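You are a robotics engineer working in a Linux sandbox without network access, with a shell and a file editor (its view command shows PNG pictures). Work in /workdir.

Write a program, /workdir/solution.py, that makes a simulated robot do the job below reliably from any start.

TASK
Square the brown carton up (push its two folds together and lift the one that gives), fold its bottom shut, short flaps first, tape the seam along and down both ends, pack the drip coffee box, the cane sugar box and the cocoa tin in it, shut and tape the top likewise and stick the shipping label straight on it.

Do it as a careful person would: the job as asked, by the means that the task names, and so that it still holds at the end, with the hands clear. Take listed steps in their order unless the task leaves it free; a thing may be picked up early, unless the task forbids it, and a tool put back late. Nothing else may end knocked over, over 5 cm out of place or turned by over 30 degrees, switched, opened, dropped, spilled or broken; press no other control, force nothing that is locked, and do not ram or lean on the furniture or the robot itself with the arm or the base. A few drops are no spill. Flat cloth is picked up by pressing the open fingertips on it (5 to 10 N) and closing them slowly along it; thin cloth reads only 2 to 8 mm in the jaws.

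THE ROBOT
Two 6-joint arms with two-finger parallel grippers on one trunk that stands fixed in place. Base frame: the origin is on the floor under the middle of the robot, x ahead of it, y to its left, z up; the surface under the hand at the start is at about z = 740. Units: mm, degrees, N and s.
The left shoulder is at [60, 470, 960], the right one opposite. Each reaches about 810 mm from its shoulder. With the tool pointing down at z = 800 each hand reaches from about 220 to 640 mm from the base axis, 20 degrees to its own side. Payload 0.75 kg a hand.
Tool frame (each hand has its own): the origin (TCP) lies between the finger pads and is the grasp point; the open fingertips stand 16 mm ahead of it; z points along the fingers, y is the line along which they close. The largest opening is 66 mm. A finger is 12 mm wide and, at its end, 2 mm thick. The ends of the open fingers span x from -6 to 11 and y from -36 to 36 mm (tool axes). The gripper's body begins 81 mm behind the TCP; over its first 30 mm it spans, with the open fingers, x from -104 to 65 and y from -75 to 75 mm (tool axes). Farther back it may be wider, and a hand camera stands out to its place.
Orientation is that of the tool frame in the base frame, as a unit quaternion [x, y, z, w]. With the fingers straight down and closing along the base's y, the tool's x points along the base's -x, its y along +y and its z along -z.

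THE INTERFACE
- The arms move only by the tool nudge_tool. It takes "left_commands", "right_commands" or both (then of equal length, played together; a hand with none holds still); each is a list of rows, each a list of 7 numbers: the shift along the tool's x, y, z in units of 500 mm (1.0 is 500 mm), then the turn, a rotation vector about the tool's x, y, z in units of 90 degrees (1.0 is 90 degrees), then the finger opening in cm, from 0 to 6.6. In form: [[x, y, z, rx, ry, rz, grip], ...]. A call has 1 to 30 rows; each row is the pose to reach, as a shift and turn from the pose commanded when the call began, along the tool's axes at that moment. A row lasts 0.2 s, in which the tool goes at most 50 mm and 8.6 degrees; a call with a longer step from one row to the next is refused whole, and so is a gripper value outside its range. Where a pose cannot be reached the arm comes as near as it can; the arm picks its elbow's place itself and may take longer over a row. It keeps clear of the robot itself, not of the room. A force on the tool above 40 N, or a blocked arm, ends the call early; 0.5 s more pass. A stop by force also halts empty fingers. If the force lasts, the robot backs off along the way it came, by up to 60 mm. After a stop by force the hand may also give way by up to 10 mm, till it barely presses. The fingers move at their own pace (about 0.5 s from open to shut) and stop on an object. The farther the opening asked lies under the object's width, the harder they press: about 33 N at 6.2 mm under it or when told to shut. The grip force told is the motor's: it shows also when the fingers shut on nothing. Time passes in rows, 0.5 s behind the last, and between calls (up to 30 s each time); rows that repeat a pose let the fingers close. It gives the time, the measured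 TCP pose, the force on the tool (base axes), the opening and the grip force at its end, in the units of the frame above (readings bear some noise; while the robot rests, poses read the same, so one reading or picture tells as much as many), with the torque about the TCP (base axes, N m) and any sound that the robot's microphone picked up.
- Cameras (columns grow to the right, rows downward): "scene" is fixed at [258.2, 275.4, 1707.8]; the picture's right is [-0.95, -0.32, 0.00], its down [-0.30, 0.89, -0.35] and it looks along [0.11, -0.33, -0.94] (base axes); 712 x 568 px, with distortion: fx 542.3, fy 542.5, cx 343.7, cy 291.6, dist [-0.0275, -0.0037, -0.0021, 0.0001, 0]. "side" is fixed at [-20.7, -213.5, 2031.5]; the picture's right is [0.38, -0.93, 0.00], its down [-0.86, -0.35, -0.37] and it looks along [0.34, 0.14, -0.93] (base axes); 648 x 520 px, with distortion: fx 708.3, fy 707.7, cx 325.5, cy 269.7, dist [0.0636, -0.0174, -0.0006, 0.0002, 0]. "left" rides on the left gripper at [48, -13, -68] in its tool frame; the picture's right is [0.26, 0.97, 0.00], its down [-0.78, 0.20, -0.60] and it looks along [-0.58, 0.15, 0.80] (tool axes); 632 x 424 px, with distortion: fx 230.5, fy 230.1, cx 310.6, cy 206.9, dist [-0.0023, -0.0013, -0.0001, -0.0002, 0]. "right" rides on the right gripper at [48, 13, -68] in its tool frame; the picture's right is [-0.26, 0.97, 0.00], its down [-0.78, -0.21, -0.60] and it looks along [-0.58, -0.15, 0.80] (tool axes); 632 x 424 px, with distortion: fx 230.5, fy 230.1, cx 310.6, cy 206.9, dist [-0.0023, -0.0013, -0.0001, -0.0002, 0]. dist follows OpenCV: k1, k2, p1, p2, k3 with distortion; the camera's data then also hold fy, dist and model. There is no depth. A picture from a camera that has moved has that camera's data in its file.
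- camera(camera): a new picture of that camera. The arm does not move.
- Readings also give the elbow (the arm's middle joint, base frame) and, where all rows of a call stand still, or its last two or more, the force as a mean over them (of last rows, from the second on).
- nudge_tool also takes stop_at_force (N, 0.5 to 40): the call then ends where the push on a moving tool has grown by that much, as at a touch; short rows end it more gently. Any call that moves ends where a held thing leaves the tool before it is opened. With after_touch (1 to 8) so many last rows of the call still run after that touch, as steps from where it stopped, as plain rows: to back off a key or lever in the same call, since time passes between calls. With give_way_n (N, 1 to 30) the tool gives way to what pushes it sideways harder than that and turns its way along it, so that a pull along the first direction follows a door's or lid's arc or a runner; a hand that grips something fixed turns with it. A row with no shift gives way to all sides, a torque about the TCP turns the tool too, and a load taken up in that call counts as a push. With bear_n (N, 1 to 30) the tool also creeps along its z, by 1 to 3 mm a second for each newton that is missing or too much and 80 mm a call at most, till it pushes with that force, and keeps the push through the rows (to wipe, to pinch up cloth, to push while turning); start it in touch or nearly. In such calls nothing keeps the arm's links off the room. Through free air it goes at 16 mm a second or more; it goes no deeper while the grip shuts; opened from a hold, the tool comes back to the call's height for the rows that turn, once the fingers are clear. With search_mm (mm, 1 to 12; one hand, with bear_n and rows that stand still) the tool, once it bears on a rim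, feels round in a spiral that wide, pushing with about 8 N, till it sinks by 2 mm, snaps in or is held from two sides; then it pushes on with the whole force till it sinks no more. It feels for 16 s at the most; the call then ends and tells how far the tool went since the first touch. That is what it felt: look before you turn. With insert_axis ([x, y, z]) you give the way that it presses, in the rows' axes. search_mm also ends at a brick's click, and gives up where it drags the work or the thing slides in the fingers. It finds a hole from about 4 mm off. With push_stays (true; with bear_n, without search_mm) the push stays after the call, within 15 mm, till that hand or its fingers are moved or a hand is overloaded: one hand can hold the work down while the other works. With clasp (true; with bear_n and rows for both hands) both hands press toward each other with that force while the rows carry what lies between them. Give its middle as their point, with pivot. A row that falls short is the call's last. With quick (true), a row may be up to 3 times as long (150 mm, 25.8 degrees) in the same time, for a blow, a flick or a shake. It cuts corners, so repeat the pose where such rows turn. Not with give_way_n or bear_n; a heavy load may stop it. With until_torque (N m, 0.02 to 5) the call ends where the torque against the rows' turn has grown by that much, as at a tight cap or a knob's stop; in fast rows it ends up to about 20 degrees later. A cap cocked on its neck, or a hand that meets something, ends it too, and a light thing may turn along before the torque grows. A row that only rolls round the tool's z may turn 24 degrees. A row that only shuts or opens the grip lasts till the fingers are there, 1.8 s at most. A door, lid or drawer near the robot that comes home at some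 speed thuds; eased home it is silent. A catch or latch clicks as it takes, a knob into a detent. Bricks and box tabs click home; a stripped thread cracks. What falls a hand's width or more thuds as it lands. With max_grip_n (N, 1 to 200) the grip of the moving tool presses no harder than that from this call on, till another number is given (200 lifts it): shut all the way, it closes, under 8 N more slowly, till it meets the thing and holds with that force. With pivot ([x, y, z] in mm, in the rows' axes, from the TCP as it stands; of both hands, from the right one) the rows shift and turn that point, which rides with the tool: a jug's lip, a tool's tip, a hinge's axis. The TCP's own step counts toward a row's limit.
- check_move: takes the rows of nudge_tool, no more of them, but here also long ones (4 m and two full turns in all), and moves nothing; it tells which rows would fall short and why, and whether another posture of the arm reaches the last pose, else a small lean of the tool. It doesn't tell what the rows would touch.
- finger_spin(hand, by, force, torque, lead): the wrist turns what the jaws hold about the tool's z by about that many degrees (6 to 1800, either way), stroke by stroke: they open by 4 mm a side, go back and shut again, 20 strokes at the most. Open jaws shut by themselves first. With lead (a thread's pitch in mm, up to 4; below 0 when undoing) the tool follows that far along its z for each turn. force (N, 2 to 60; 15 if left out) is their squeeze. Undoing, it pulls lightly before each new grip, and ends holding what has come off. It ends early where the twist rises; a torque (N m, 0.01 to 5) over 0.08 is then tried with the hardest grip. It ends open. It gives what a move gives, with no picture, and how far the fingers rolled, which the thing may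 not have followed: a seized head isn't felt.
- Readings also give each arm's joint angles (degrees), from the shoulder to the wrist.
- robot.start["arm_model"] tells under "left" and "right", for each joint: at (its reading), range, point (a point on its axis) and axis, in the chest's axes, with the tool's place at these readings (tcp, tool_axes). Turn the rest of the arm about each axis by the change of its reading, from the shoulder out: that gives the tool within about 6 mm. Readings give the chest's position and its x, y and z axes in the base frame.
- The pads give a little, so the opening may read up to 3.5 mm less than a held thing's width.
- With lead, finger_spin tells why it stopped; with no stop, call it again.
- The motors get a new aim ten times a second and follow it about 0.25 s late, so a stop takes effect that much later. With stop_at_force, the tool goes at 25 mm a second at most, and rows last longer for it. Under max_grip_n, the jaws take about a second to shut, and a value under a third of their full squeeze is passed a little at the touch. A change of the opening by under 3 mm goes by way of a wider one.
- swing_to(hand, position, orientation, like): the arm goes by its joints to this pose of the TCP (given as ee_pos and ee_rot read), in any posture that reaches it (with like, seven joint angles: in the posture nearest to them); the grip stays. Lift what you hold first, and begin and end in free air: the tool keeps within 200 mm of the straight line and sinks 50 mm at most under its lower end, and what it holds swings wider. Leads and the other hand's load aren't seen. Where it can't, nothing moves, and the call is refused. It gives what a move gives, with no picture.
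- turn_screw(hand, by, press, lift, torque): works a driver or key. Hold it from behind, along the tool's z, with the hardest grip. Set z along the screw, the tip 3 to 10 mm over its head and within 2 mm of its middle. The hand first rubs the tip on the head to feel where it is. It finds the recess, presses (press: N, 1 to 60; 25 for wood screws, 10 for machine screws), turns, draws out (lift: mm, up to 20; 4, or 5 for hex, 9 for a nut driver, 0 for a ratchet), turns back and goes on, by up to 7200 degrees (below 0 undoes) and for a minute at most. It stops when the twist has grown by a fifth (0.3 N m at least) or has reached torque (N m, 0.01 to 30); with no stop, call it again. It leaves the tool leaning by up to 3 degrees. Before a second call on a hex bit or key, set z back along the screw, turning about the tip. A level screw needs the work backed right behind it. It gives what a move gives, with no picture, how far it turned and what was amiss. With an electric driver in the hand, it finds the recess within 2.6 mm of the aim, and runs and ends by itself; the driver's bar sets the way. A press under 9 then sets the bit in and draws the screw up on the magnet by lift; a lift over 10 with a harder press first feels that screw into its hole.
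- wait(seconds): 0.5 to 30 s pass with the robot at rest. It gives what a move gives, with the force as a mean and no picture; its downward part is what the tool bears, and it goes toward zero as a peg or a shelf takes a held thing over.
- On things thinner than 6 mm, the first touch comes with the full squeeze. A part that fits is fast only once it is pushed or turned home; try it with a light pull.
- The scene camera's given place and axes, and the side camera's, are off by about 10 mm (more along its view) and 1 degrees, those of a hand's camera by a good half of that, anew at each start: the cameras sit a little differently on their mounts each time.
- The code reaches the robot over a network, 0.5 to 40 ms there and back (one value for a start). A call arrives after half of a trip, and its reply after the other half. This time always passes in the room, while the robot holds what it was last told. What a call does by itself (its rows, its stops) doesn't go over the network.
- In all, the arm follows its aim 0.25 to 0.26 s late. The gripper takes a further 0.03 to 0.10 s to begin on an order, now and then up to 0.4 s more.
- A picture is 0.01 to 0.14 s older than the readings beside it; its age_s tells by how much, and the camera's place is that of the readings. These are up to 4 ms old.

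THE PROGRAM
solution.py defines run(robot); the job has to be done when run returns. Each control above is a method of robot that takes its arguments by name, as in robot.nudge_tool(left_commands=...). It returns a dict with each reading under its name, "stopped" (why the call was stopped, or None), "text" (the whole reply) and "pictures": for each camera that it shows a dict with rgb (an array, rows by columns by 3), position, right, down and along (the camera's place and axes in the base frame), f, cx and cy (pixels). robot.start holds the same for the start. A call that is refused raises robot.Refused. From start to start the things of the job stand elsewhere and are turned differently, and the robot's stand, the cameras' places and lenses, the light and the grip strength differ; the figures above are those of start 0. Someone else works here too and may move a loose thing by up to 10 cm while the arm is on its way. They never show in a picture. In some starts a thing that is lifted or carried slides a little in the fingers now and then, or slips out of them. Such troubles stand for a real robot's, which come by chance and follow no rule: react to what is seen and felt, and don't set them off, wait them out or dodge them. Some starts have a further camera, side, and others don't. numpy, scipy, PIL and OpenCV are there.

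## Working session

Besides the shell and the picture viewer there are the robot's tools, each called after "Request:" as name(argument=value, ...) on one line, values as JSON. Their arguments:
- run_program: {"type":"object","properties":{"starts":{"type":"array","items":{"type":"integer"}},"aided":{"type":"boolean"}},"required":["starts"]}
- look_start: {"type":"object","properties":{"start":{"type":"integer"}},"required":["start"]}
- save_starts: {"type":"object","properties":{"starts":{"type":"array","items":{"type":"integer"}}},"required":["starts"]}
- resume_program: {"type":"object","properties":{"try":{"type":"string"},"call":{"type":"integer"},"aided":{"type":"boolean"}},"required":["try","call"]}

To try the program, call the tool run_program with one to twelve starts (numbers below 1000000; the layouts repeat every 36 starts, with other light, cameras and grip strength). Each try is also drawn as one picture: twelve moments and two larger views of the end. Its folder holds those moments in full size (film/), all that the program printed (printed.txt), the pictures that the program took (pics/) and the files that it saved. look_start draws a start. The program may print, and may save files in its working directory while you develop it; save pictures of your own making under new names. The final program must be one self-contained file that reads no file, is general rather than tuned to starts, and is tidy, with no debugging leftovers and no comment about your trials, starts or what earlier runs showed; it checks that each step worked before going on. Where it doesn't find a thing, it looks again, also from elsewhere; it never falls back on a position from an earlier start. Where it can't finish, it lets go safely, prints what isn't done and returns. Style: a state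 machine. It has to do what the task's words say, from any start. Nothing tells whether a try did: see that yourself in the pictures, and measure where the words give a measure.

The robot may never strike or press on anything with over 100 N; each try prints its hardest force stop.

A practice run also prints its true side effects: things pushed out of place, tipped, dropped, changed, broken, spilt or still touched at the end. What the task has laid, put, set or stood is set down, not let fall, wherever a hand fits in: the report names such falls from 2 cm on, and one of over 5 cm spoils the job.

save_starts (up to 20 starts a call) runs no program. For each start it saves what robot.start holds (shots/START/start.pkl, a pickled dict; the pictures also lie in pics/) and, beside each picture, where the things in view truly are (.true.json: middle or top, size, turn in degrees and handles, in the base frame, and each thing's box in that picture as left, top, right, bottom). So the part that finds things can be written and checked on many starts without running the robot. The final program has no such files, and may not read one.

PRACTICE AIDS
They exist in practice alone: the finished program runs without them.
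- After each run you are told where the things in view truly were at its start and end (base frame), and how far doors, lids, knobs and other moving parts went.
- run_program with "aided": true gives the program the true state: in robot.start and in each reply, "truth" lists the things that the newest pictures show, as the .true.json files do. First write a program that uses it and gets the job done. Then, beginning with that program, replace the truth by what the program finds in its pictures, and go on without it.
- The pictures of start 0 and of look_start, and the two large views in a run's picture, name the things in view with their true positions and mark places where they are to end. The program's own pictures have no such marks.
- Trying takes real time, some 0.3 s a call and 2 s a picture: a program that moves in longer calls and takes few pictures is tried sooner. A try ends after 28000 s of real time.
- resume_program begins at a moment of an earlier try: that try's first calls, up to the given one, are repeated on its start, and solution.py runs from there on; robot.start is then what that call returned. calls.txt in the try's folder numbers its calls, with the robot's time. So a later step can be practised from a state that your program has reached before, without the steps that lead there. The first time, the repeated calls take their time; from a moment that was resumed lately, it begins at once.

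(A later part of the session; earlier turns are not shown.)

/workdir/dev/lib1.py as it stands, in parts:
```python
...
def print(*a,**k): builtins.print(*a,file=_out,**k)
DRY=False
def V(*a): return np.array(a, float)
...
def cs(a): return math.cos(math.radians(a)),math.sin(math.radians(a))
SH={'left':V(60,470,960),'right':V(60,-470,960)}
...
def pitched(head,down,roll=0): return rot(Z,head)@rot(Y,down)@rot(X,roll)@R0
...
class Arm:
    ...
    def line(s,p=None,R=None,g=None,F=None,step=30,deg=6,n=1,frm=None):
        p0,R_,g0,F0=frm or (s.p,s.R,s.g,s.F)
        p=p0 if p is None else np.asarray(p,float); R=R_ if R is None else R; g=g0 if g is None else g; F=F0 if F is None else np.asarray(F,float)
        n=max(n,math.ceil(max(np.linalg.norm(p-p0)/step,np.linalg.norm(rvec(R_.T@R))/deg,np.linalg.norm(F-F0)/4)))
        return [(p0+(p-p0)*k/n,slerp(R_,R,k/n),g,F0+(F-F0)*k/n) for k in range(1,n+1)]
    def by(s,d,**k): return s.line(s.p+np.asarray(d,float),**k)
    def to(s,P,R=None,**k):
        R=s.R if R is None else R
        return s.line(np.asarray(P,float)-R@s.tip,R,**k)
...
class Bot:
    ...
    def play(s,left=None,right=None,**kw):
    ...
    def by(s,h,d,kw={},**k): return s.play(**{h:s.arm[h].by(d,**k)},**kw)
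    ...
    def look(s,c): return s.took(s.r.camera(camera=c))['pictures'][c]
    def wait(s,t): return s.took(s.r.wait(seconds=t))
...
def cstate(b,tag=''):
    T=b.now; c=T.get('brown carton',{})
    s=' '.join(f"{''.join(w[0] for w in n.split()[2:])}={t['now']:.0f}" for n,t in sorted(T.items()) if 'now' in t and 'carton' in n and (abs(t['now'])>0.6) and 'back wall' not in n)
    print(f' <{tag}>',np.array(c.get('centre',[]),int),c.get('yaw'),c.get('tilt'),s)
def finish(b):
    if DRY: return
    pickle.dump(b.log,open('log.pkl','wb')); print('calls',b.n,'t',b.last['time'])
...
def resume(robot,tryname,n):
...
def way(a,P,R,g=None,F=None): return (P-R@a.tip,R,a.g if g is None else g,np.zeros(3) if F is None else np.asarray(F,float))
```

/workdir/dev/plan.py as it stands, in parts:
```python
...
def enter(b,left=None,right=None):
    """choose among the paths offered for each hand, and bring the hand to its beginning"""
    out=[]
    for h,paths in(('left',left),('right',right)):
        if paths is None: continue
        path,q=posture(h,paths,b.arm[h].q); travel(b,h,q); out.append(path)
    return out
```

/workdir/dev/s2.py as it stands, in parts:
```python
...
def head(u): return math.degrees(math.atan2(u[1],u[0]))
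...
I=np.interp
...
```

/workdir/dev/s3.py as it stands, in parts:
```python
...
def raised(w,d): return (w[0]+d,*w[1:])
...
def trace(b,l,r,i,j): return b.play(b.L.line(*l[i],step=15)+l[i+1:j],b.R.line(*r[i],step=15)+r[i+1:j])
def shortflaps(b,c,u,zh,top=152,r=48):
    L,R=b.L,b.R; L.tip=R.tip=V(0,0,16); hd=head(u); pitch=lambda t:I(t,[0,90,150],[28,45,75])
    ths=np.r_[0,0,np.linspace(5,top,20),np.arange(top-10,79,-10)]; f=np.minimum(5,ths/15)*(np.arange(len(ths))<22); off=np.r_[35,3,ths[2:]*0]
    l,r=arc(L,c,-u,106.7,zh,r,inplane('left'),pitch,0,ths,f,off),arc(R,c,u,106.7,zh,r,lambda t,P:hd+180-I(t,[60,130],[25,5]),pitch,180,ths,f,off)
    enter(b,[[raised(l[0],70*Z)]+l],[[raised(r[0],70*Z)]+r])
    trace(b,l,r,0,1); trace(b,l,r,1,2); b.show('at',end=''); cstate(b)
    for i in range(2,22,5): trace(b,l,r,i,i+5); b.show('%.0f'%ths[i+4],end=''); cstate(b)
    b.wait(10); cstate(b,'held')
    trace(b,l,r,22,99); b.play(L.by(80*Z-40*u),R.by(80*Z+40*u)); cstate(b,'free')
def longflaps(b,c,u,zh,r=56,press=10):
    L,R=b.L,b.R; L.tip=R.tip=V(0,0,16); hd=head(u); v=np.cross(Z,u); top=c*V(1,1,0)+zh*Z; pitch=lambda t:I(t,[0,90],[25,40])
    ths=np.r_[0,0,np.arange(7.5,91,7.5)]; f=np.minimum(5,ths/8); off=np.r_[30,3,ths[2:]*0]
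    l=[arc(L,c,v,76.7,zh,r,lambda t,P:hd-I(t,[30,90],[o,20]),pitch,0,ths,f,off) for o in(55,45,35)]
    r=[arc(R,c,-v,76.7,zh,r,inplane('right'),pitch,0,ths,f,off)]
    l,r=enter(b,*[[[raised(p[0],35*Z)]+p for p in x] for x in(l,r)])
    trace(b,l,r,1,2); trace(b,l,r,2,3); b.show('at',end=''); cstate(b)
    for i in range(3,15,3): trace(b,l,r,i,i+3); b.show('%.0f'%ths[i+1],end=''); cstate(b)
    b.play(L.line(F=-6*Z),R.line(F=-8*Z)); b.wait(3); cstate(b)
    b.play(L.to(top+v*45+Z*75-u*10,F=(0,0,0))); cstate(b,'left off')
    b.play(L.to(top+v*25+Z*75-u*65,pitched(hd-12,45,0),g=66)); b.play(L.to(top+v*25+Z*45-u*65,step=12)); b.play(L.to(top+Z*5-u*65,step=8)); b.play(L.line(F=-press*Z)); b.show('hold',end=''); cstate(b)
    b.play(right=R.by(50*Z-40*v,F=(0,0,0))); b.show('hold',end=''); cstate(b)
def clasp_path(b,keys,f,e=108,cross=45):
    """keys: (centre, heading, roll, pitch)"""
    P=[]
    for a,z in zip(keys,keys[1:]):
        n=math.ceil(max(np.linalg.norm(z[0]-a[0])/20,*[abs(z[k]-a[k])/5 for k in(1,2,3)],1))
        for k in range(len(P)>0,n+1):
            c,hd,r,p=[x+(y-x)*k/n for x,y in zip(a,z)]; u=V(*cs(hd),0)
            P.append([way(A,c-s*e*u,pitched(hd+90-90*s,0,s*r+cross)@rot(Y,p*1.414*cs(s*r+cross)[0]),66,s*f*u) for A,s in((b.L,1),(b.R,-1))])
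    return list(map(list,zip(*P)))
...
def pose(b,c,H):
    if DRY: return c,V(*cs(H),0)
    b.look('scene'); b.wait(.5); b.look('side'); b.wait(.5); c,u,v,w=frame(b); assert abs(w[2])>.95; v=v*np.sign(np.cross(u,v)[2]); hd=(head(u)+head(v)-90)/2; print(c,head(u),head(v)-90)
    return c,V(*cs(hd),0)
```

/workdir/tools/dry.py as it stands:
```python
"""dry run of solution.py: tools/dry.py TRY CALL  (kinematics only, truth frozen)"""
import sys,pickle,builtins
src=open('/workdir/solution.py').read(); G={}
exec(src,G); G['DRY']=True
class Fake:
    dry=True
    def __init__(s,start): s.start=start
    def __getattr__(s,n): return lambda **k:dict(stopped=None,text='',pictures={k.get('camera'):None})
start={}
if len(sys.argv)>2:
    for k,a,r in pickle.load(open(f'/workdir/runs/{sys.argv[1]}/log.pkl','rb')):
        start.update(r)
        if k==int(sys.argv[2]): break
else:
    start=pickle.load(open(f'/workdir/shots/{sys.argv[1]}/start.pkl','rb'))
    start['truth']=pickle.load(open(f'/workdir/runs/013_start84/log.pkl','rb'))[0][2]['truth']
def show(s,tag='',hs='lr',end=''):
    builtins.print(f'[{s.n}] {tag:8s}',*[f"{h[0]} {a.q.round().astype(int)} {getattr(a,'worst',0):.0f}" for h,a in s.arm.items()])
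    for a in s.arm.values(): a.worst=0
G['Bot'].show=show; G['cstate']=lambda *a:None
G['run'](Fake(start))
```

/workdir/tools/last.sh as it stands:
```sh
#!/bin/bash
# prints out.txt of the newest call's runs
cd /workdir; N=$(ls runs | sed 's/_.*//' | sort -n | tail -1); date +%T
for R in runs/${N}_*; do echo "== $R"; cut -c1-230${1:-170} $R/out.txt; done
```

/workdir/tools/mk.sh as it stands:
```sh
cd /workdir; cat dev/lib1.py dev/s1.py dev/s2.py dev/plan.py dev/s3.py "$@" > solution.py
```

Request:
resume_program(try="013_start84", call=20, aided=true)

```text
start 84: the program ran to its end; ended at 113 s after 55 calls; force stops 0; side effects: mo carton back bottom is still touched; picture: runs/021_start84/film.png
truly, at the start (base frame, mm): drip coffee box middle [317.0, 152.0, 761.0], turned -160.0 degrees; brown carton inside top [388.0, -47.0, 818.0], turned -90.0 degrees; cane sugar box middle [403.0, 263.0, 755.0], turned -139.0 degrees; cocoa tin middle [599.0, 94.0, 760.0], turned 92.0 degrees; shipping label middle [531.0, 258.0, 815.0], turned -90.0 degrees; brown carton back bottom flap middle [344.0, -197.0, 751.0], turned to 0.0 degrees (shut 90.0, open 0.0); brown carton front bottom flap middle [344.0, -47.0, 742.0], turned to 0.0 degrees (shut 90.0, open 0.0); brown carton left bottom flap middle [348.0, -17.0, 748.0], turned to 0.0 degrees (shut 90.0, open 0.0); brown carton back wall middle [433.0, -197.0, 751.0], turned to 178.0 degrees (shut 90.0, open 0.0); brown carton left wall middle [433.0, -17.0, 748.0], turned to 2.0 degrees (shut 90.0, open 0.0); brown carton back top flap middle [522.0, -197.0, 751.0], turned to 0.0 degrees (shut 90.0, open 0.0); brown carton front top flap middle [522.0, -47.0, 742.0], turned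 to 0.0 degrees (shut 90.0, open 0.0); brown carton left top flap middle [518.0, -17.0, 748.0], turned to 0.0 degrees (shut 90.0, open 0.0); label feeder middle [564.0, 258.0, 777.0], turned -90.0 degrees; red tape gun middle [457.0, -458.0, 769.0], turned 10.0 degrees
truly, at the end (base frame, mm): brown carton middle [464.0, 24.0, 744.0], turned -47.0 degrees; drip coffee box middle [317.0, 152.0, 761.0], turned -160.0 degrees; cane sugar box middle [403.0, 263.0, 755.0], turned -139.0 degrees; cocoa tin middle [615.0, 109.0, 760.0], turned 91.0 degrees; shipping label middle [531.0, 258.0, 815.0], turned -90.0 degrees; brown carton back bottom flap middle [397.0, -43.0, 889.0], turned to 6.3 degrees (shut 90.0, open 0.0); brown carton left bottom flap middle [382.0, 39.0, 818.0], turned to 89.0 degrees (shut 90.0, open 0.0); brown carton back wall middle [462.0, 17.0, 897.0], turned to 91.4 degrees (shut 90.0, open 0.0); brown carton left wall middle [390.0, 99.0, 821.0], turned to 88.6 degrees (shut 90.0, open 0.0); brown carton right bottom flap middle [470.0, -68.0, 819.0], turned to 77.6 degrees (shut 90.0, open 0.0); brown carton front bottom flap middle [399.0, -36.0, 743.0], turned to 5.2 degrees (shut 90.0, open 0.0); brown carton back top flap middle [527.0, 77.0, 898.0], turned to 5.0 degrees (shut 90.0, open 0.0); brown carton left top flap middle [453.0, 157.0, 825.0], turned to 0.0 degrees (shut 90.0, open 0.0); brown carton right wall middle [536.0, -58.0, 821.0], turned to 88.6 degrees (shut 90.0, open 0.0); brown carton front top flap middle [529.0, 85.0, 747.0], turned to -1.3 degrees (shut 90.0, open 0.0); brown carton right top flap middle [598.0, 0.0, 824.0], turned to 0.2 degrees (shut 90.0, open 0.0)
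truly, parts that move: brown carton back bottom flap turns from 90 (shut) to 0 (open) degrees: 0 at the start, -1.5 to 9.8 on the way, 6.3 at the end; brown carton front bottom flap turns from 90 (shut) to 0 (open) degrees: 0 at the start, -1.5 to 23.4 on the way, 5.2 at the end; brown carton left bottom flap turns from 90 (shut) to 0 (open) degrees: 0 at the start, 0 to 149.4 on the way, 89 at the end; brown carton back wall turns from 90 (shut) to 0 (open) degrees: 178 at the start, 87 to 178 on the way, 91.4 at the end; brown carton left wall turns from 90 (shut) to 0 (open) degrees: 2 at the start, 2 to 93 on the way, 88.6 at the end; brown carton back top flap turns from 90 (shut) to 0 (open) degrees: 0 at the start, 0 to 13.1 on the way, 5 at the end; brown carton front top flap turns from 90 (shut) to 0 (open) degrees: 0 at the start, -6.8 to 4.2 on the way, -1.3 at the end; brown carton left top flap turns from 90 (shut) to 0 (open) degrees: 0 at the start, 0 to 0 on the way, 0 at the end
```

```bash
cd /workdir && tools/last.sh | grep -v LIMIT
```

```text
17:46:44
== runs/021_start84
cross 45 13.988665287267565
cross -45 -12.742785116537092
[28] clasp l [433.   39.6 828.8] e[5.  2.2 2.5] F[-1 17  1] r [ 436.2 -177.3  827.7] e[1.1 1.2 1.4] F[ -4 -17   1] <> [434 -70 742] -89.0 0 lw=90 rw=90
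[29] carry l [395.4  36.8 920.8] e[-4.4 -3.   3. ] F[ 0 10 -4] r [ 439.8 -170.8  917.7] e[-0.5  1.5 -0.1] F[ -1 -13   2] <> [383 -74 842] -79.0 24 lw=87 rw=87
[30] carry l [338.1  30.5 924.2] e[-7.  -6.6  8.2] F[-5  9 -1] r [ 446.5 -151.4  911.7] e[-2.2  0.9 -4.3] F[  3 -15  -1] <> [ 319 -102  899] -62.0 74 lw=88 rw=88
[31] carry l [325.5  30.3 872.8] e[-4.1 -4.2  7.3] F[-12  17   5] r [ 445.9 -145.7  860.1] e[-4.5 -1.1 -5.4] F[ 10 -14  -2] <> [ 315 -108  871] -58.0 89 lw=91 rw=91
 <free> [ 317 -104  866] -58.0 90 lw=87 rw=87
[384.  -65.4 866. ] -57.82134379339893 -60.05673059975181
[42] at l [323.2  30.4 961.5] e[-2.6 -0.7  0.5] F[-2  2  0] r [ 442.1 -161.4  963.5] e[-0.   0.5  2.5] F[ 5  2 -1] <> [ 317 -104  866] -58.0 90 lw=87 rw=87
[43] 36 l [340.1   2.7 956.2] e[-2.1 -1.2  2.6] F[-3  8  4] r [ 431.4 -138.2  959.1] e[ 5.6 -3.4  5.5] F[ 1 -4  0] <> [ 320 -106  866] -57.0 90 lbf=30 lw=86 rbf=25 rw=86
[44] 75 l [348.3 -17.5 931.7] e[-4.1 -4.5  3.1] F[-4  5  8] r [ 415.3 -116.5  927.8] e[-0.3  1.4 -0.8] F[-2 -2  5] <> [ 320 -110  866] -58.0 90 bbf=-2 fbf=-2 ftf=1 lbf=81 lw=87 rbf=71 rw=87
[45] 113 l [347.9 -15.1 893.6] e[-4.4 -2.3 -3.2] F[0 0 5] r [ 418.8 -115.4  908. ] e[ 3.1  2.7 11.2] F[-4 -1 13] <> [ 322 -109  866] -58.0 90 bbf=-2 fbf=5 ftf=-1 lbf=137 lw=87 rbf=94 rw=87
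[46] 152 l [336.3  -7.6 886.7] e[ -5.7 -12.   14.7] F[-4  8 10] r [ 438.8 -133.7  902. ] e[12.7  1.6 30. ] F[-2 -3 28] <> [ 326 -112  866] -54.0 90 bbf=-2 btf=4 fbf=5 lbf=149 lw=93 rbf=125 rw=93
 <held> [ 326 -112  866] -54.0 90 bbf=-2 btf=4 fbf=5 lbf=149 lw=93 rbf=127 rw=93
 <free> [ 316 -103  866] -55.0 90 bbf=-2 fbf=-1 lbf=90 lw=90 rbf=76 rw=90
[379.4 -59.3 866. ] -55.253213157859214 -55.17465239824735
[60] at l [446.4 -13.1 977. ] e[-0.9 -1.   4. ] F[ 9 -5 -1] r [ 311.1 -108.2  972.1] e[-0.5 -1.7 -0.9] F[-2 -4  0] <> [ 315 -103  866] -55.0 90 lbf=90 lw=89 rbf=76 rw=89
[61] 22 l [445.4 -13.2 976.2] e[18.2 13.   6.3] F[12  3  2] r [330.6 -93.3 970.9] e[-1.2 -0.8  1. ] F[-11 -12   5] <> [323 -96 866] -55.0 90 bbf=10 btf=4 fbf=14 ftf=-2 lbf=90 lw=89 rbf=77 rw=89
[62] 45 l [461.9  -0.8 961. ] e[50.3 36.2  2.3] F[18  6  3] r [346.3 -80.8 968.6] e[-1.   0.9  9.9] F[-13 -13  13] <> [333 -87 866] -55.0 91 bbf=6 btf=13 fbf=19 ftf=-7 lbf=90 lw=88 rbf=77 rw=88
STOP 63 stopped in row 3 (left hand): the arm was blocked; the commanded pose is now the measured one
[63] 68 l [468.3   6.9 962. ] e[-0.4  0.3 -0.1] F[-3  4 -1] r [349.  -75.7 969.7] e[-0.6 -0.1 -0.1] F[0 1 3] <> [338 -81 866] -55.0 90 bbf=3 btf=1 fbf=18 ftf=-2 lbf=90 lw=88 rbf=78 rw=88
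STOP 64 stopped in row 7 (left hand): the arm was blocked (hand on something outside); the commanded pose is now the m
[64] 90 l [486.8  28.3 953. ] e[-0.2  0.1  1. ] F[-4  3  0] r [364.6 -71.4 941.6] e[-0.6 -0.5 -0.1] F[ 1  2 -2] <> [367 -75 867] -50.0 90 bbf=5 btf=5 fbf=9 ftf=-4 lbf=90 lw=88 rbf=78 rw=88
 <> [365 -77 866] -49.0 90 bbf=2 btf=5 fbf=8 ftf=-3 lbf=90 lw=88 rbf=77 rw=88
 <left off> [406 -43 827] -47.0 45 bbf=2 btf=5 fbf=23 ftf=4 lbf=90 lw=88 rbf=78 rw=88
[71] hold l [331.5  -5.7 902.7] e[-10.9   0.3 -19.3] F[-1  1  7] r [353.8 -74.6 927.5] e[-11.4  -3.7 -14.2] F[-1 -1  0] <> [464  24 744] -47.0 2 bbf=5 btf=5 fbf=5 ftf=-1 lbf=89 lw=88 rbf=78 rw=88
[72] hold l [331.2  -5.4 902.2] e[-11.2   0.5 -19.8] F[-2  0  8] r [329.3 -92.3 997.1] e[-3.1  1.5  5.4] F[2 4 0] <> [464  24 744] -47.0 2 bbf=6 btf=5 fbf=5 ftf=-1 lbf=89 lw=88 rbf=78 rw=88
[ 56.3  17.1 103.9  28.2  16.4 -35. ] [ 55.   -6.  124.5 -13.1   8.6  14.2]
calls 75 t 112.9
```

```bash
cd /workdir
python3 - <<'E'
s=open('dev/s3.py').read()
a=s.index("def longflaps"); e=s.index("def clasp_path")
s=s[:a]+'''def fork(a,c,u,zh,ths,f,off,side,r=55,g=32):
    """the flap to the left of u stands between the fingers; side 1 pushes it in, -1 out"""
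    a.tip=V(0,side*g/2,16); v=np.cross(Z,u); out=[]
    for th,f,off in np.broadcast(ths,f,off):
        co,si=cs(th); m=side*(v*co+Z*si); P=c*V(1,1,0)+v*(76.7-r*si)+Z*(zh+r*co)+m*2+v*side*off-22*u
        if side>0 and th<0: P=P+v*(75-r)*-si
        hd=head(P-SH['left']) if a.h=='left' else head(u)-12
        out.append(way(a,P,pitched(hd,I(th,[20,70],[58,42]),I(th,[20,60],[0,-45])),g,-f*m))
    return out
def splay(b,c,u,zh,top=-72):
    ths=np.r_[0,np.linspace(0,top,11),np.linspace(top+10,-25,4)]; f=np.minimum(3,-ths/12)*(np.arange(16)<12); off=np.r_[14,ths[1:]*0]
    P=[fork(a,c,s*u,zh,ths,f,off,-1) for a,s in((b.L,1),(b.R,-1))]
    l,r=enter(b,*[[[raised(p[0],60*Z)]+p+[raised(p[-1],70*Z)]] for p in P])
    for i in(0,1,2): trace(b,l,r,i,i+1)
    b.show('at',end=''); cstate(b); trace(b,l,r,3,8); b.show('',end=''); cstate(b); trace(b,l,r,8,13); b.show('',end=''); cstate(b); b.wait(5)
    trace(b,l,r,13,17); trace(b,l,r,17,18); cstate(b,'free')
def longflaps(b,c,u,zh,th0=-33,press=10):
    L,R=b.L,b.R; v=np.cross(Z,u); top=c*V(1,1,0)+zh*Z
    ths=np.r_[th0,np.linspace(th0,90,17)]; f=np.minimum(4.5,(ths-th0)/10); off=np.r_[15,ths[1:]*0]
    P=[fork(a,c,s*u,zh,ths,f,off,1) for a,s in((b.L,1),(b.R,-1))]
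    l,r=enter(b,*[[[raised(p[0],60*Z)]+p] for p in P])
    for i in(0,1,2): trace(b,l,r,i,i+1)
    b.show('at',end=''); cstate(b)
    for i in range(3,19,4): trace(b,l,r,i,i+4); b.show('%.0f'%ths[i+2],end=''); cstate(b)
    b.play(L.line(F=-5*Z),R.line(F=-8*Z)); b.wait(3); cstate(b)
    L.tip=V(0,33,16); b.play(L.to(top+v*40+Z*22-u*30,g=66,F=(0,0,0),step=8)); cstate(b,'left off')
    b.play(L.to(top+v*33+Z*15-u*35,pitched(head(top-SH['left']),42,0),step=8)); L.tip=V(0,0,16)
    b.play(L.to(top+Z*5-u*35,step=8)); b.play(L.line(F=-press*Z)); b.show('hold',end=''); cstate(b)
    b.play(right=R.by(70*Z+30*u,F=(0,0,0))); b.show('hold',end=''); cstate(b)
'''+s[e:]
s=s.replace("hd+180-I(t,[60,130],[25,5])","hd+180-I(t,[60,130],[20,5])")
open('dev/s3.py','w').write(s)
E
cat > dev/e10.py <<'E'
def run(robot):
    b=resume(robot,'021_start84',34)
    try:
        c2=V(384,-65,866.5); H=-58
        c,u=pose(b,c2,H); b.things=[(c,head(u),(108,78),993)]
        splay(b,c,u,917); c,u=pose(b,c2,H); b.things=[(c,head(u),(108,120),993)]
        shortflaps(b,c,u,913); c,u=pose(b,c2,H)
        assert DRY or min(b.T[f'brown carton {s} bottom flap']['now'] for s in('left','right'))>84
        longflaps(b,c,u,917); b.look('side'); b.look('scene'); b.wait(.5); print(b.L.q,b.R.q)
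    finally: finish(b)
E
sed -n 32,36p runs/021_start84/calls.txt;tools/mk.sh dev/e10.py; python3 tools/dry.py 021_start84 34 2>&1 | head -30
```

```text
32 50.2 s nudge_tool
33 51.4 s nudge_tool
34 54.8 s nudge_tool
35 54.8 s camera
36 55.9 s wait
[41] at       l [50 28 69  1 50 -2] 554 r [ 38   6 102  34  65 -85] 538
[42]          l [47 30 69  1 49 -2] 531 r [ 39   1 111  35  61 -86] 419
[43]          l [45 32 71  1 45 -3] 530 r [ 39   0 118  37  56 -90] 385
[51] at       l [ 59   6 123   0 -11   0] 560 r [16 24 95 67 73 65] 478
[52] 36       l [ 59  11 112   0   1   0] 385 r [22 22 95 61 67 72] 452
[53] 75       l [ 59  17 104   0  11   0] 420 r [26 24 93 54 64 76] 459
[54] 113      l [59 24 92  0 30  0] 461 r [31 29 85 36 67 83] 486
[55] 152      l [59 31 79  0 55  0] 503 r [36 31 80 16 68 93] 500
[65] at       l [49 30 68 -1 50  2] 559 r [ 37   5 107  35  63 -87] 500
[66] -2       l [53 29 69 -1 50  2] 532 r [ 37  11  97  34  67 -85] 446
[67] 28       l [56 27 74 -2 45 12] 530 r [ 36  16  91  36  67 -96] 467
[68] 59       l [57 24 85 -2 26 47] 514 r [  33   21   91   49   66 -141] 468
[69] 90       l [58 25 91 -4 16 50] 474 r [  32   25   92   54   64 -149] 463
[75] hold     l [59 22 97  0 12  0] 473 r [  32   25   92   54   64 -149] 461
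[76] hold     l [59 22 97  0 12  0] 0 r [  28   20   85   50   74 -141] 484
[58.9 22.3 97.3 -0.2 12.4  0.3] [  27.9   20.    85.4   50.    74.  -141.5]
```

```bash
cd /workdir; ls; wc -l dev/*.py tools/*
```

```text
dev
pics
runs
shots
solution.py
start0
tools
view
   23 dev/e1.py
   10 dev/e10.py
   31 dev/e2.py
   63 dev/e3.py
  109 dev/e4.py
   85 dev/e5.py
   15 dev/e6.py
   53 dev/e7.py
   13 dev/e8.py
   14 dev/e9.py
  135 dev/lib0.py
  164 dev/lib1.py
   53 dev/plan.py
   44 dev/s1.py
   57 dev/s2.py
   74 dev/s3.py
   35 tools/cam.py
   21 tools/dry.py
   19 tools/jf.py
   38 tools/jf2.py
   22 tools/jf3.py
    4 tools/last.sh
   26 tools/layout.py
    1 tools/mk.sh
   16 tools/montage.py
 1125 total
```

```bash
cd /workdir; cat dev/lib1.py
```

```text
import re, math, pickle, json, os, builtins
import numpy as np
import cv2
from scipy.spatial.transform import Rotation as Rot
from scipy.optimize import least_squares
np.set_printoptions(precision=1, suppress=True, linewidth=170)
_out=open('out.txt','a',buffering=1) if 'runs' in os.getcwd() else None
def print(*a,**k): builtins.print(*a,file=_out,**k)
DRY=False
def V(*a): return np.array(a, float)
def unit(v): v=np.asarray(v,float); return v/np.linalg.norm(v)
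def rot(axis, deg): return Rot.from_rotvec(unit(axis)*math.radians(deg)).as_matrix()
X,Y,Z=np.eye(3)
def rvec(R): return np.degrees(Rot.from_matrix(R).as_rotvec())
def turn(v): return Rot.from_rotvec(np.radians(v)).as_matrix()
def slerp(A,B,t): return A@turn(rvec(A.T@B)*t)
def cs(a): return math.cos(math.radians(a)),math.sin(math.radians(a))
SH={'left':V(60,470,960),'right':V(60,-470,960)}
SG={'left':-1,'right':1}
LU=math.hypot(300,60); AU=math.degrees(math.atan2(60,300)); LF=300.; LT=199.8
R0=np.column_stack([-Z,Y,X])
LO=V(-175,-104,2,-175,-105,-175); HI=V(175,70,178,175,126,175)
def pitched(head,down,roll=0): return rot(Z,head)@rot(Y,down)@rot(X,roll)@R0
def chain(h,q):
    s=SG[h]; A=rot(Z,s*q[0]); ay=A@Y
    A=A@rot(Y,q[1]); e=SH[h]+A@V(60,0,300)
    A=A@rot(Y,q[2]-90); f=A@X; w=e+LF*f
    A=A@rot(X,s*q[3]); by=A@Y; A=A@rot(Y,q[4])@rot(X,s*q[5])
    return w+LT*A@X, A@R0, np.array([s*Z,ay,ay,s*f,by,s*A@X]), np.array([SH[h],SH[h],e,w,w,w])
def fk(h,q): return chain(h,q)[:2]
def iks(h,p,R):
    s=SG[h]; w=p-LT*R[:,2]-SH[h]
    q0=math.degrees(math.atan2(w[1],w[0])); r=math.hypot(w[0],w[1]); d=np.linalg.norm(w)
    if d>LU+LF-1 or d<60: return []
    a=math.degrees(math.acos((LU**2+d*d-LF**2)/(2*LU*d))); b=math.degrees(math.acos((LU**2+LF**2-d*d)/(2*LU*LF)))
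    q1=90-math.degrees(math.atan2(w[2],r))-a-AU; q2=180-b+AU
    e=Rot.from_matrix((rot(Z,q0)@rot(Y,q1+q2-90)).T@R@R0.T).as_euler('XYX',degrees=True)
    return [V(s*q0,q1,q2,s*k[0],k[1],s*k[2]) for k in (e,V((e[0]+360)%360-180,-e[1],(e[2]+360)%360-180))]
def ik(h,p,R,near):
    c=[near+(q-near+180)%360-180 for q in iks(h,p,R)]
    if not c: raise RuntimeError(f'unreachable {h} {p}')
    return min(c,key=lambda q:np.abs(q-near).sum())
SAG=np.array([[0,0,0,0],[.19,.64,.16,.43],[0,.57,.05,.38],[0,0,.92,0],[0,0,.55,-.16],[0,0,0,0]])/300
FRIC=V(.34,.13,.36,.22,.18,.42); FRIC_LOAD=V(0,.51,.36,0,0,0); GIVE=V(.76,.32,.29,.92,.51,2.)/1000
def joint_model(h,q):
    p,R,ax,pt=chain(h,q); mass=np.array([pt[2],pt[3],p,p+100*R[:,0]])
    F=np.einsum('jk,jmk->jm',ax,np.cross(mass[None]-pt[:,None],-Z)); F[:,3]-=F[:,2]
    sag=(F*SAG).sum(1)
    return sag,FRIC+FRIC_LOAD*abs(sag),p,R,ax,pt
class Arm:
    def __init__(s,h,r):
        s.h=h; s.q=np.delete(V(*r[h+'_joint angles']),2); s.dir=np.zeros(6); s.g=66.; s.F=np.zeros(3); s.tip=V(0,0,16); s.load=None
        s.p,s.R=fk(h,s.q); s.cmd=(s.p,s.R)
    def command(s,q,F):
        sag,fr,p,R,ax,pt=joint_model(s.h,q)
        tau=(ax*np.cross(p+R@s.tip-pt,F)).sum(1)
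        if s.load is not None: tau+=(ax*np.cross(p+R@s.load[0]-pt,s.load[1]*Z)).sum(1)
        return q-sag+fr*s.dir+GIVE*tau
    def step(s,p,R,g,F):
        q=ik(s.h,p,R,s.q); s.dir=np.clip(s.dir+(q-s.q)/.08,-1,1); s.q=q; s.p,s.R,s.g,s.F=p,R,g,F
        s.worst=max(getattr(s,'worst',0),np.linalg.norm(p-LT*R[:,2]-SH[s.h]))
        if (q<LO).any() or (q>HI).any(): print('LIMIT',s.h,q)
        return (*fk(s.h,s.command(q,F)),g)
    def line(s,p=None,R=None,g=None,F=None,step=30,deg=6,n=1,frm=None):
        p0,R_,g0,F0=frm or (s.p,s.R,s.g,s.F)
        p=p0 if p is None else np.asarray(p,float); R=R_ if R is None else R; g=g0 if g is None else g; F=F0 if F is None else np.asarray(F,float)
        n=max(n,math.ceil(max(np.linalg.norm(p-p0)/step,np.linalg.norm(rvec(R_.T@R))/deg,np.linalg.norm(F-F0)/4)))
        return [(p0+(p-p0)*k/n,slerp(R_,R,k/n),g,F0+(F-F0)*k/n) for k in range(1,n+1)]
    def by(s,d,**k): return s.line(s.p+np.asarray(d,float),**k)
    def to(s,P,R=None,**k):
        R=s.R if R is None else R
        return s.line(np.asarray(P,float)-R@s.tip,R,**k)
    @property
    def P(s): return s.p+s.R@s.tip
class Bot:
    def __init__(s,robot,arms=None):
        s.r=robot; s.last=dict(robot.start); s.n=0; s.pics={}; s.log=[]; s.T={}
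        s.arm=arms or {h:Arm(h,s.last) for h in SH}; s.L=s.arm['left']; s.R=s.arm['right']; s.note()
    def note(s):
        t=s.last.get('truth') or []
        if isinstance(t,dict): t=t['things']
        s.now={x['name']:x for x in t}; s.T.update(s.now)
    def pose(s,h): return (s.arm[h].p,s.arm[h].R) if DRY else (V(*s.last[h+'_ee_pos']), Rot.from_quat(s.last[h+'_ee_rot']).as_matrix())
    def at(s,h): p,R=s.pose(h); return p+R@s.arm[h].tip
    def err(s,h): return s.at(h)-s.arm[h].P
    def force(s,h): return V(*s.last[h+'_contact_force'])
    def took(s,r):
        s.n+=1; s.last.update(r); s.pics.update(r.get('pictures') or {}); s.note()
        s.log.append((s.n,{h:dict(a.__dict__) for h,a in s.arm.items()},{k:v for k,v in r.items() if k!='pictures'}))
        for l in r['text'].split('\n'):
            if re.search('sound|hear|micro',l): print('   SOUND',l[:120])
        return r
    def play(s,left=None,right=None,**kw):
        paths={h:v for h,v in (('left',left),('right',right)) if v}
        n=max(len(v) for v in paths.values()); rows={h:[] for h in paths}; prev={h:s.arm[h].cmd for h in paths}
        for k in range(n):
            nxt={h:s.arm[h].step(*v[min(k,len(v)-1)]) for h,v in paths.items()}
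            m=max(math.ceil(max(np.linalg.norm(nxt[h][0]-prev[h][0])/49,np.linalg.norm(rvec(prev[h][1].T@nxt[h][1]))/8.5,.1)) for h in paths)
            for h in paths:
                rows[h]+=[(prev[h][0]+(nxt[h][0]-prev[h][0])*j/m,slerp(prev[h][1],nxt[h][1],j/m),nxt[h][2]) for j in range(1,m+1)]
            prev=nxt
        n=len(rows[h]); per=math.ceil(n/math.ceil(n/30))
        for i in range(0,n,per):
            a={}
            for h,v in rows.items():
                p0,R_=s.arm[h].cmd
                a[h+'_commands']=[list(map(float,np.r_[R_.T@(p-p0)/500, rvec(R_.T@R)/90, g/10])) for p,R,g in v[i:i+per]]
                s.arm[h].cmd=v[i:i+per][-1][:2]
            r=s.took(s.r.nudge_tool(**a,**kw))
            if r['stopped']:
                print('STOP',s.n,r['stopped'][:110])
                for h in rows:
                    A=s.arm[h]; A.q=np.delete(V(*r[h+'_joint angles']),2); A.p,A.R=fk(h,A.q); A.dir[:]=0; A.F=np.zeros(3); A.cmd=fk(h,A.command(A.q,A.F))
                break
        return r
    def go(s,h,P=None,R=None,kw={},**k):
        a=s.arm[h]; return s.play(**{h:a.to(a.P if P is None else P,R,**k)},**kw)
    def by(s,h,d,kw={},**k): return s.play(**{h:s.arm[h].by(d,**k)},**kw)
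    def swing(s,h,P,R,near=None):
        a=s.arm[h]; p=np.asarray(P,float)-R@a.tip
        c=[q for q in iks(h,p,R) if (q>LO+3).all() and (q<HI-3).all()]
        if not c: raise RuntimeError(f'no posture {h} {p} {iks(h,p,R)}')
        q=min(c,key=lambda q:np.abs(q[3:]-(V(0,40,0) if near is None else near)).sum())
        a.dir=np.sign(q-a.q); a.q=q; a.p,a.R,a.F=p,R,np.zeros(3); qc=a.command(q,a.F); a.cmd=fk(h,qc)
        return s.took(s.r.swing_to(hand=h,position=list(map(float,a.cmd[0])),orientation=list(map(float,Rot.from_matrix(a.cmd[1]).as_quat())),like=list(map(float,np.insert(qc,2,0)))))
    def look(s,c): return s.took(s.r.camera(camera=c))['pictures'][c]
    def wait(s,t): return s.took(s.r.wait(seconds=t))
    def show(s,tag='',hs='lr',end='\n'):
        print(f'[{s.n}] {tag}',*[f'{h[0]} {s.at(h)} e{s.err(h)} F{np.round(s.force(h)).astype(int)}' for h in SH if h[0] in hs],end=end)
def cstate(b,tag=''):
    T=b.now; c=T.get('brown carton',{})
    s=' '.join(f"{''.join(w[0] for w in n.split()[2:])}={t['now']:.0f}" for n,t in sorted(T.items()) if 'now' in t and 'carton' in n and (abs(t['now'])>0.6) and 'back wall' not in n)
    print(f' <{tag}>',np.array(c.get('centre',[]),int),c.get('yaw'),c.get('tilt'),s)
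def finish(b):
    if DRY: return
    pickle.dump(b.log,open('log.pkl','wb')); print('calls',b.n,'t',b.last['time'])
def start_no():
    m=re.search(r'start(\d+)',os.getcwd()); return int(m.group(1)) if m else 0
def resume(robot,tryname,n):
    L=pickle.load(open(f'/workdir/runs/{tryname}/log.pkl','rb')); arms={}; T={}
    for k,a,r in L:
        t=r.get('truth') or []
        T.update({x['name']:x for x in (t['things'] if isinstance(t,dict) else t)})
        if k==n:
            for h in SH: arms[h]=Arm.__new__(Arm); arms[h].__dict__.update(a[h])
            break
    b=Bot(robot,arms); b.n=n; b.log=[x for x in L if x[0]<=n]; b.T={**T,**b.T}; return b
def ang(b): return b.T['brown carton left wall']['now']
def geom(b):
    p=V(*b.T['brown carton back wall']['pivot']); q=V(*b.T['brown carton left wall']['pivot'])
    return p, q+unit(q-p)*150
def mv(b,h,P,R,g,near=None):
    b.arm[h].g=g
    if b.pose(h)[0][2]>900: b.swing(h,P,R,near)
    else: b.go(h,P,R)
def low(R,g=0):
    c=[V(x,y,16) for x in(-5,5) for y in(-2-g/2,2+g/2)]; m=min((R@k)[2] for k in c)
    return np.mean([k for k in c if (R@k)[2]<m+.3],0)
def land(b,hs,P,R,g=0):
    for h,p,r in zip(hs,P,R): b.arm[h].tip=low(r,g); mv(b,h,V(*p,790),r,g)
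    b.play(**{h:b.arm[h].to(V(*p,752),step=20,n=4) for h,p in zip(hs,P)})
    b.play(**{h:b.arm[h].to(V(*p,735),step=6) for h,p in zip(hs,P)})
    return {h:b.at(h)[2] for h in hs}
def way(a,P,R,g=None,F=None): return (P-R@a.tip,R,a.g if g is None else g,np.zeros(3) if F is None else np.asarray(F,float))
```

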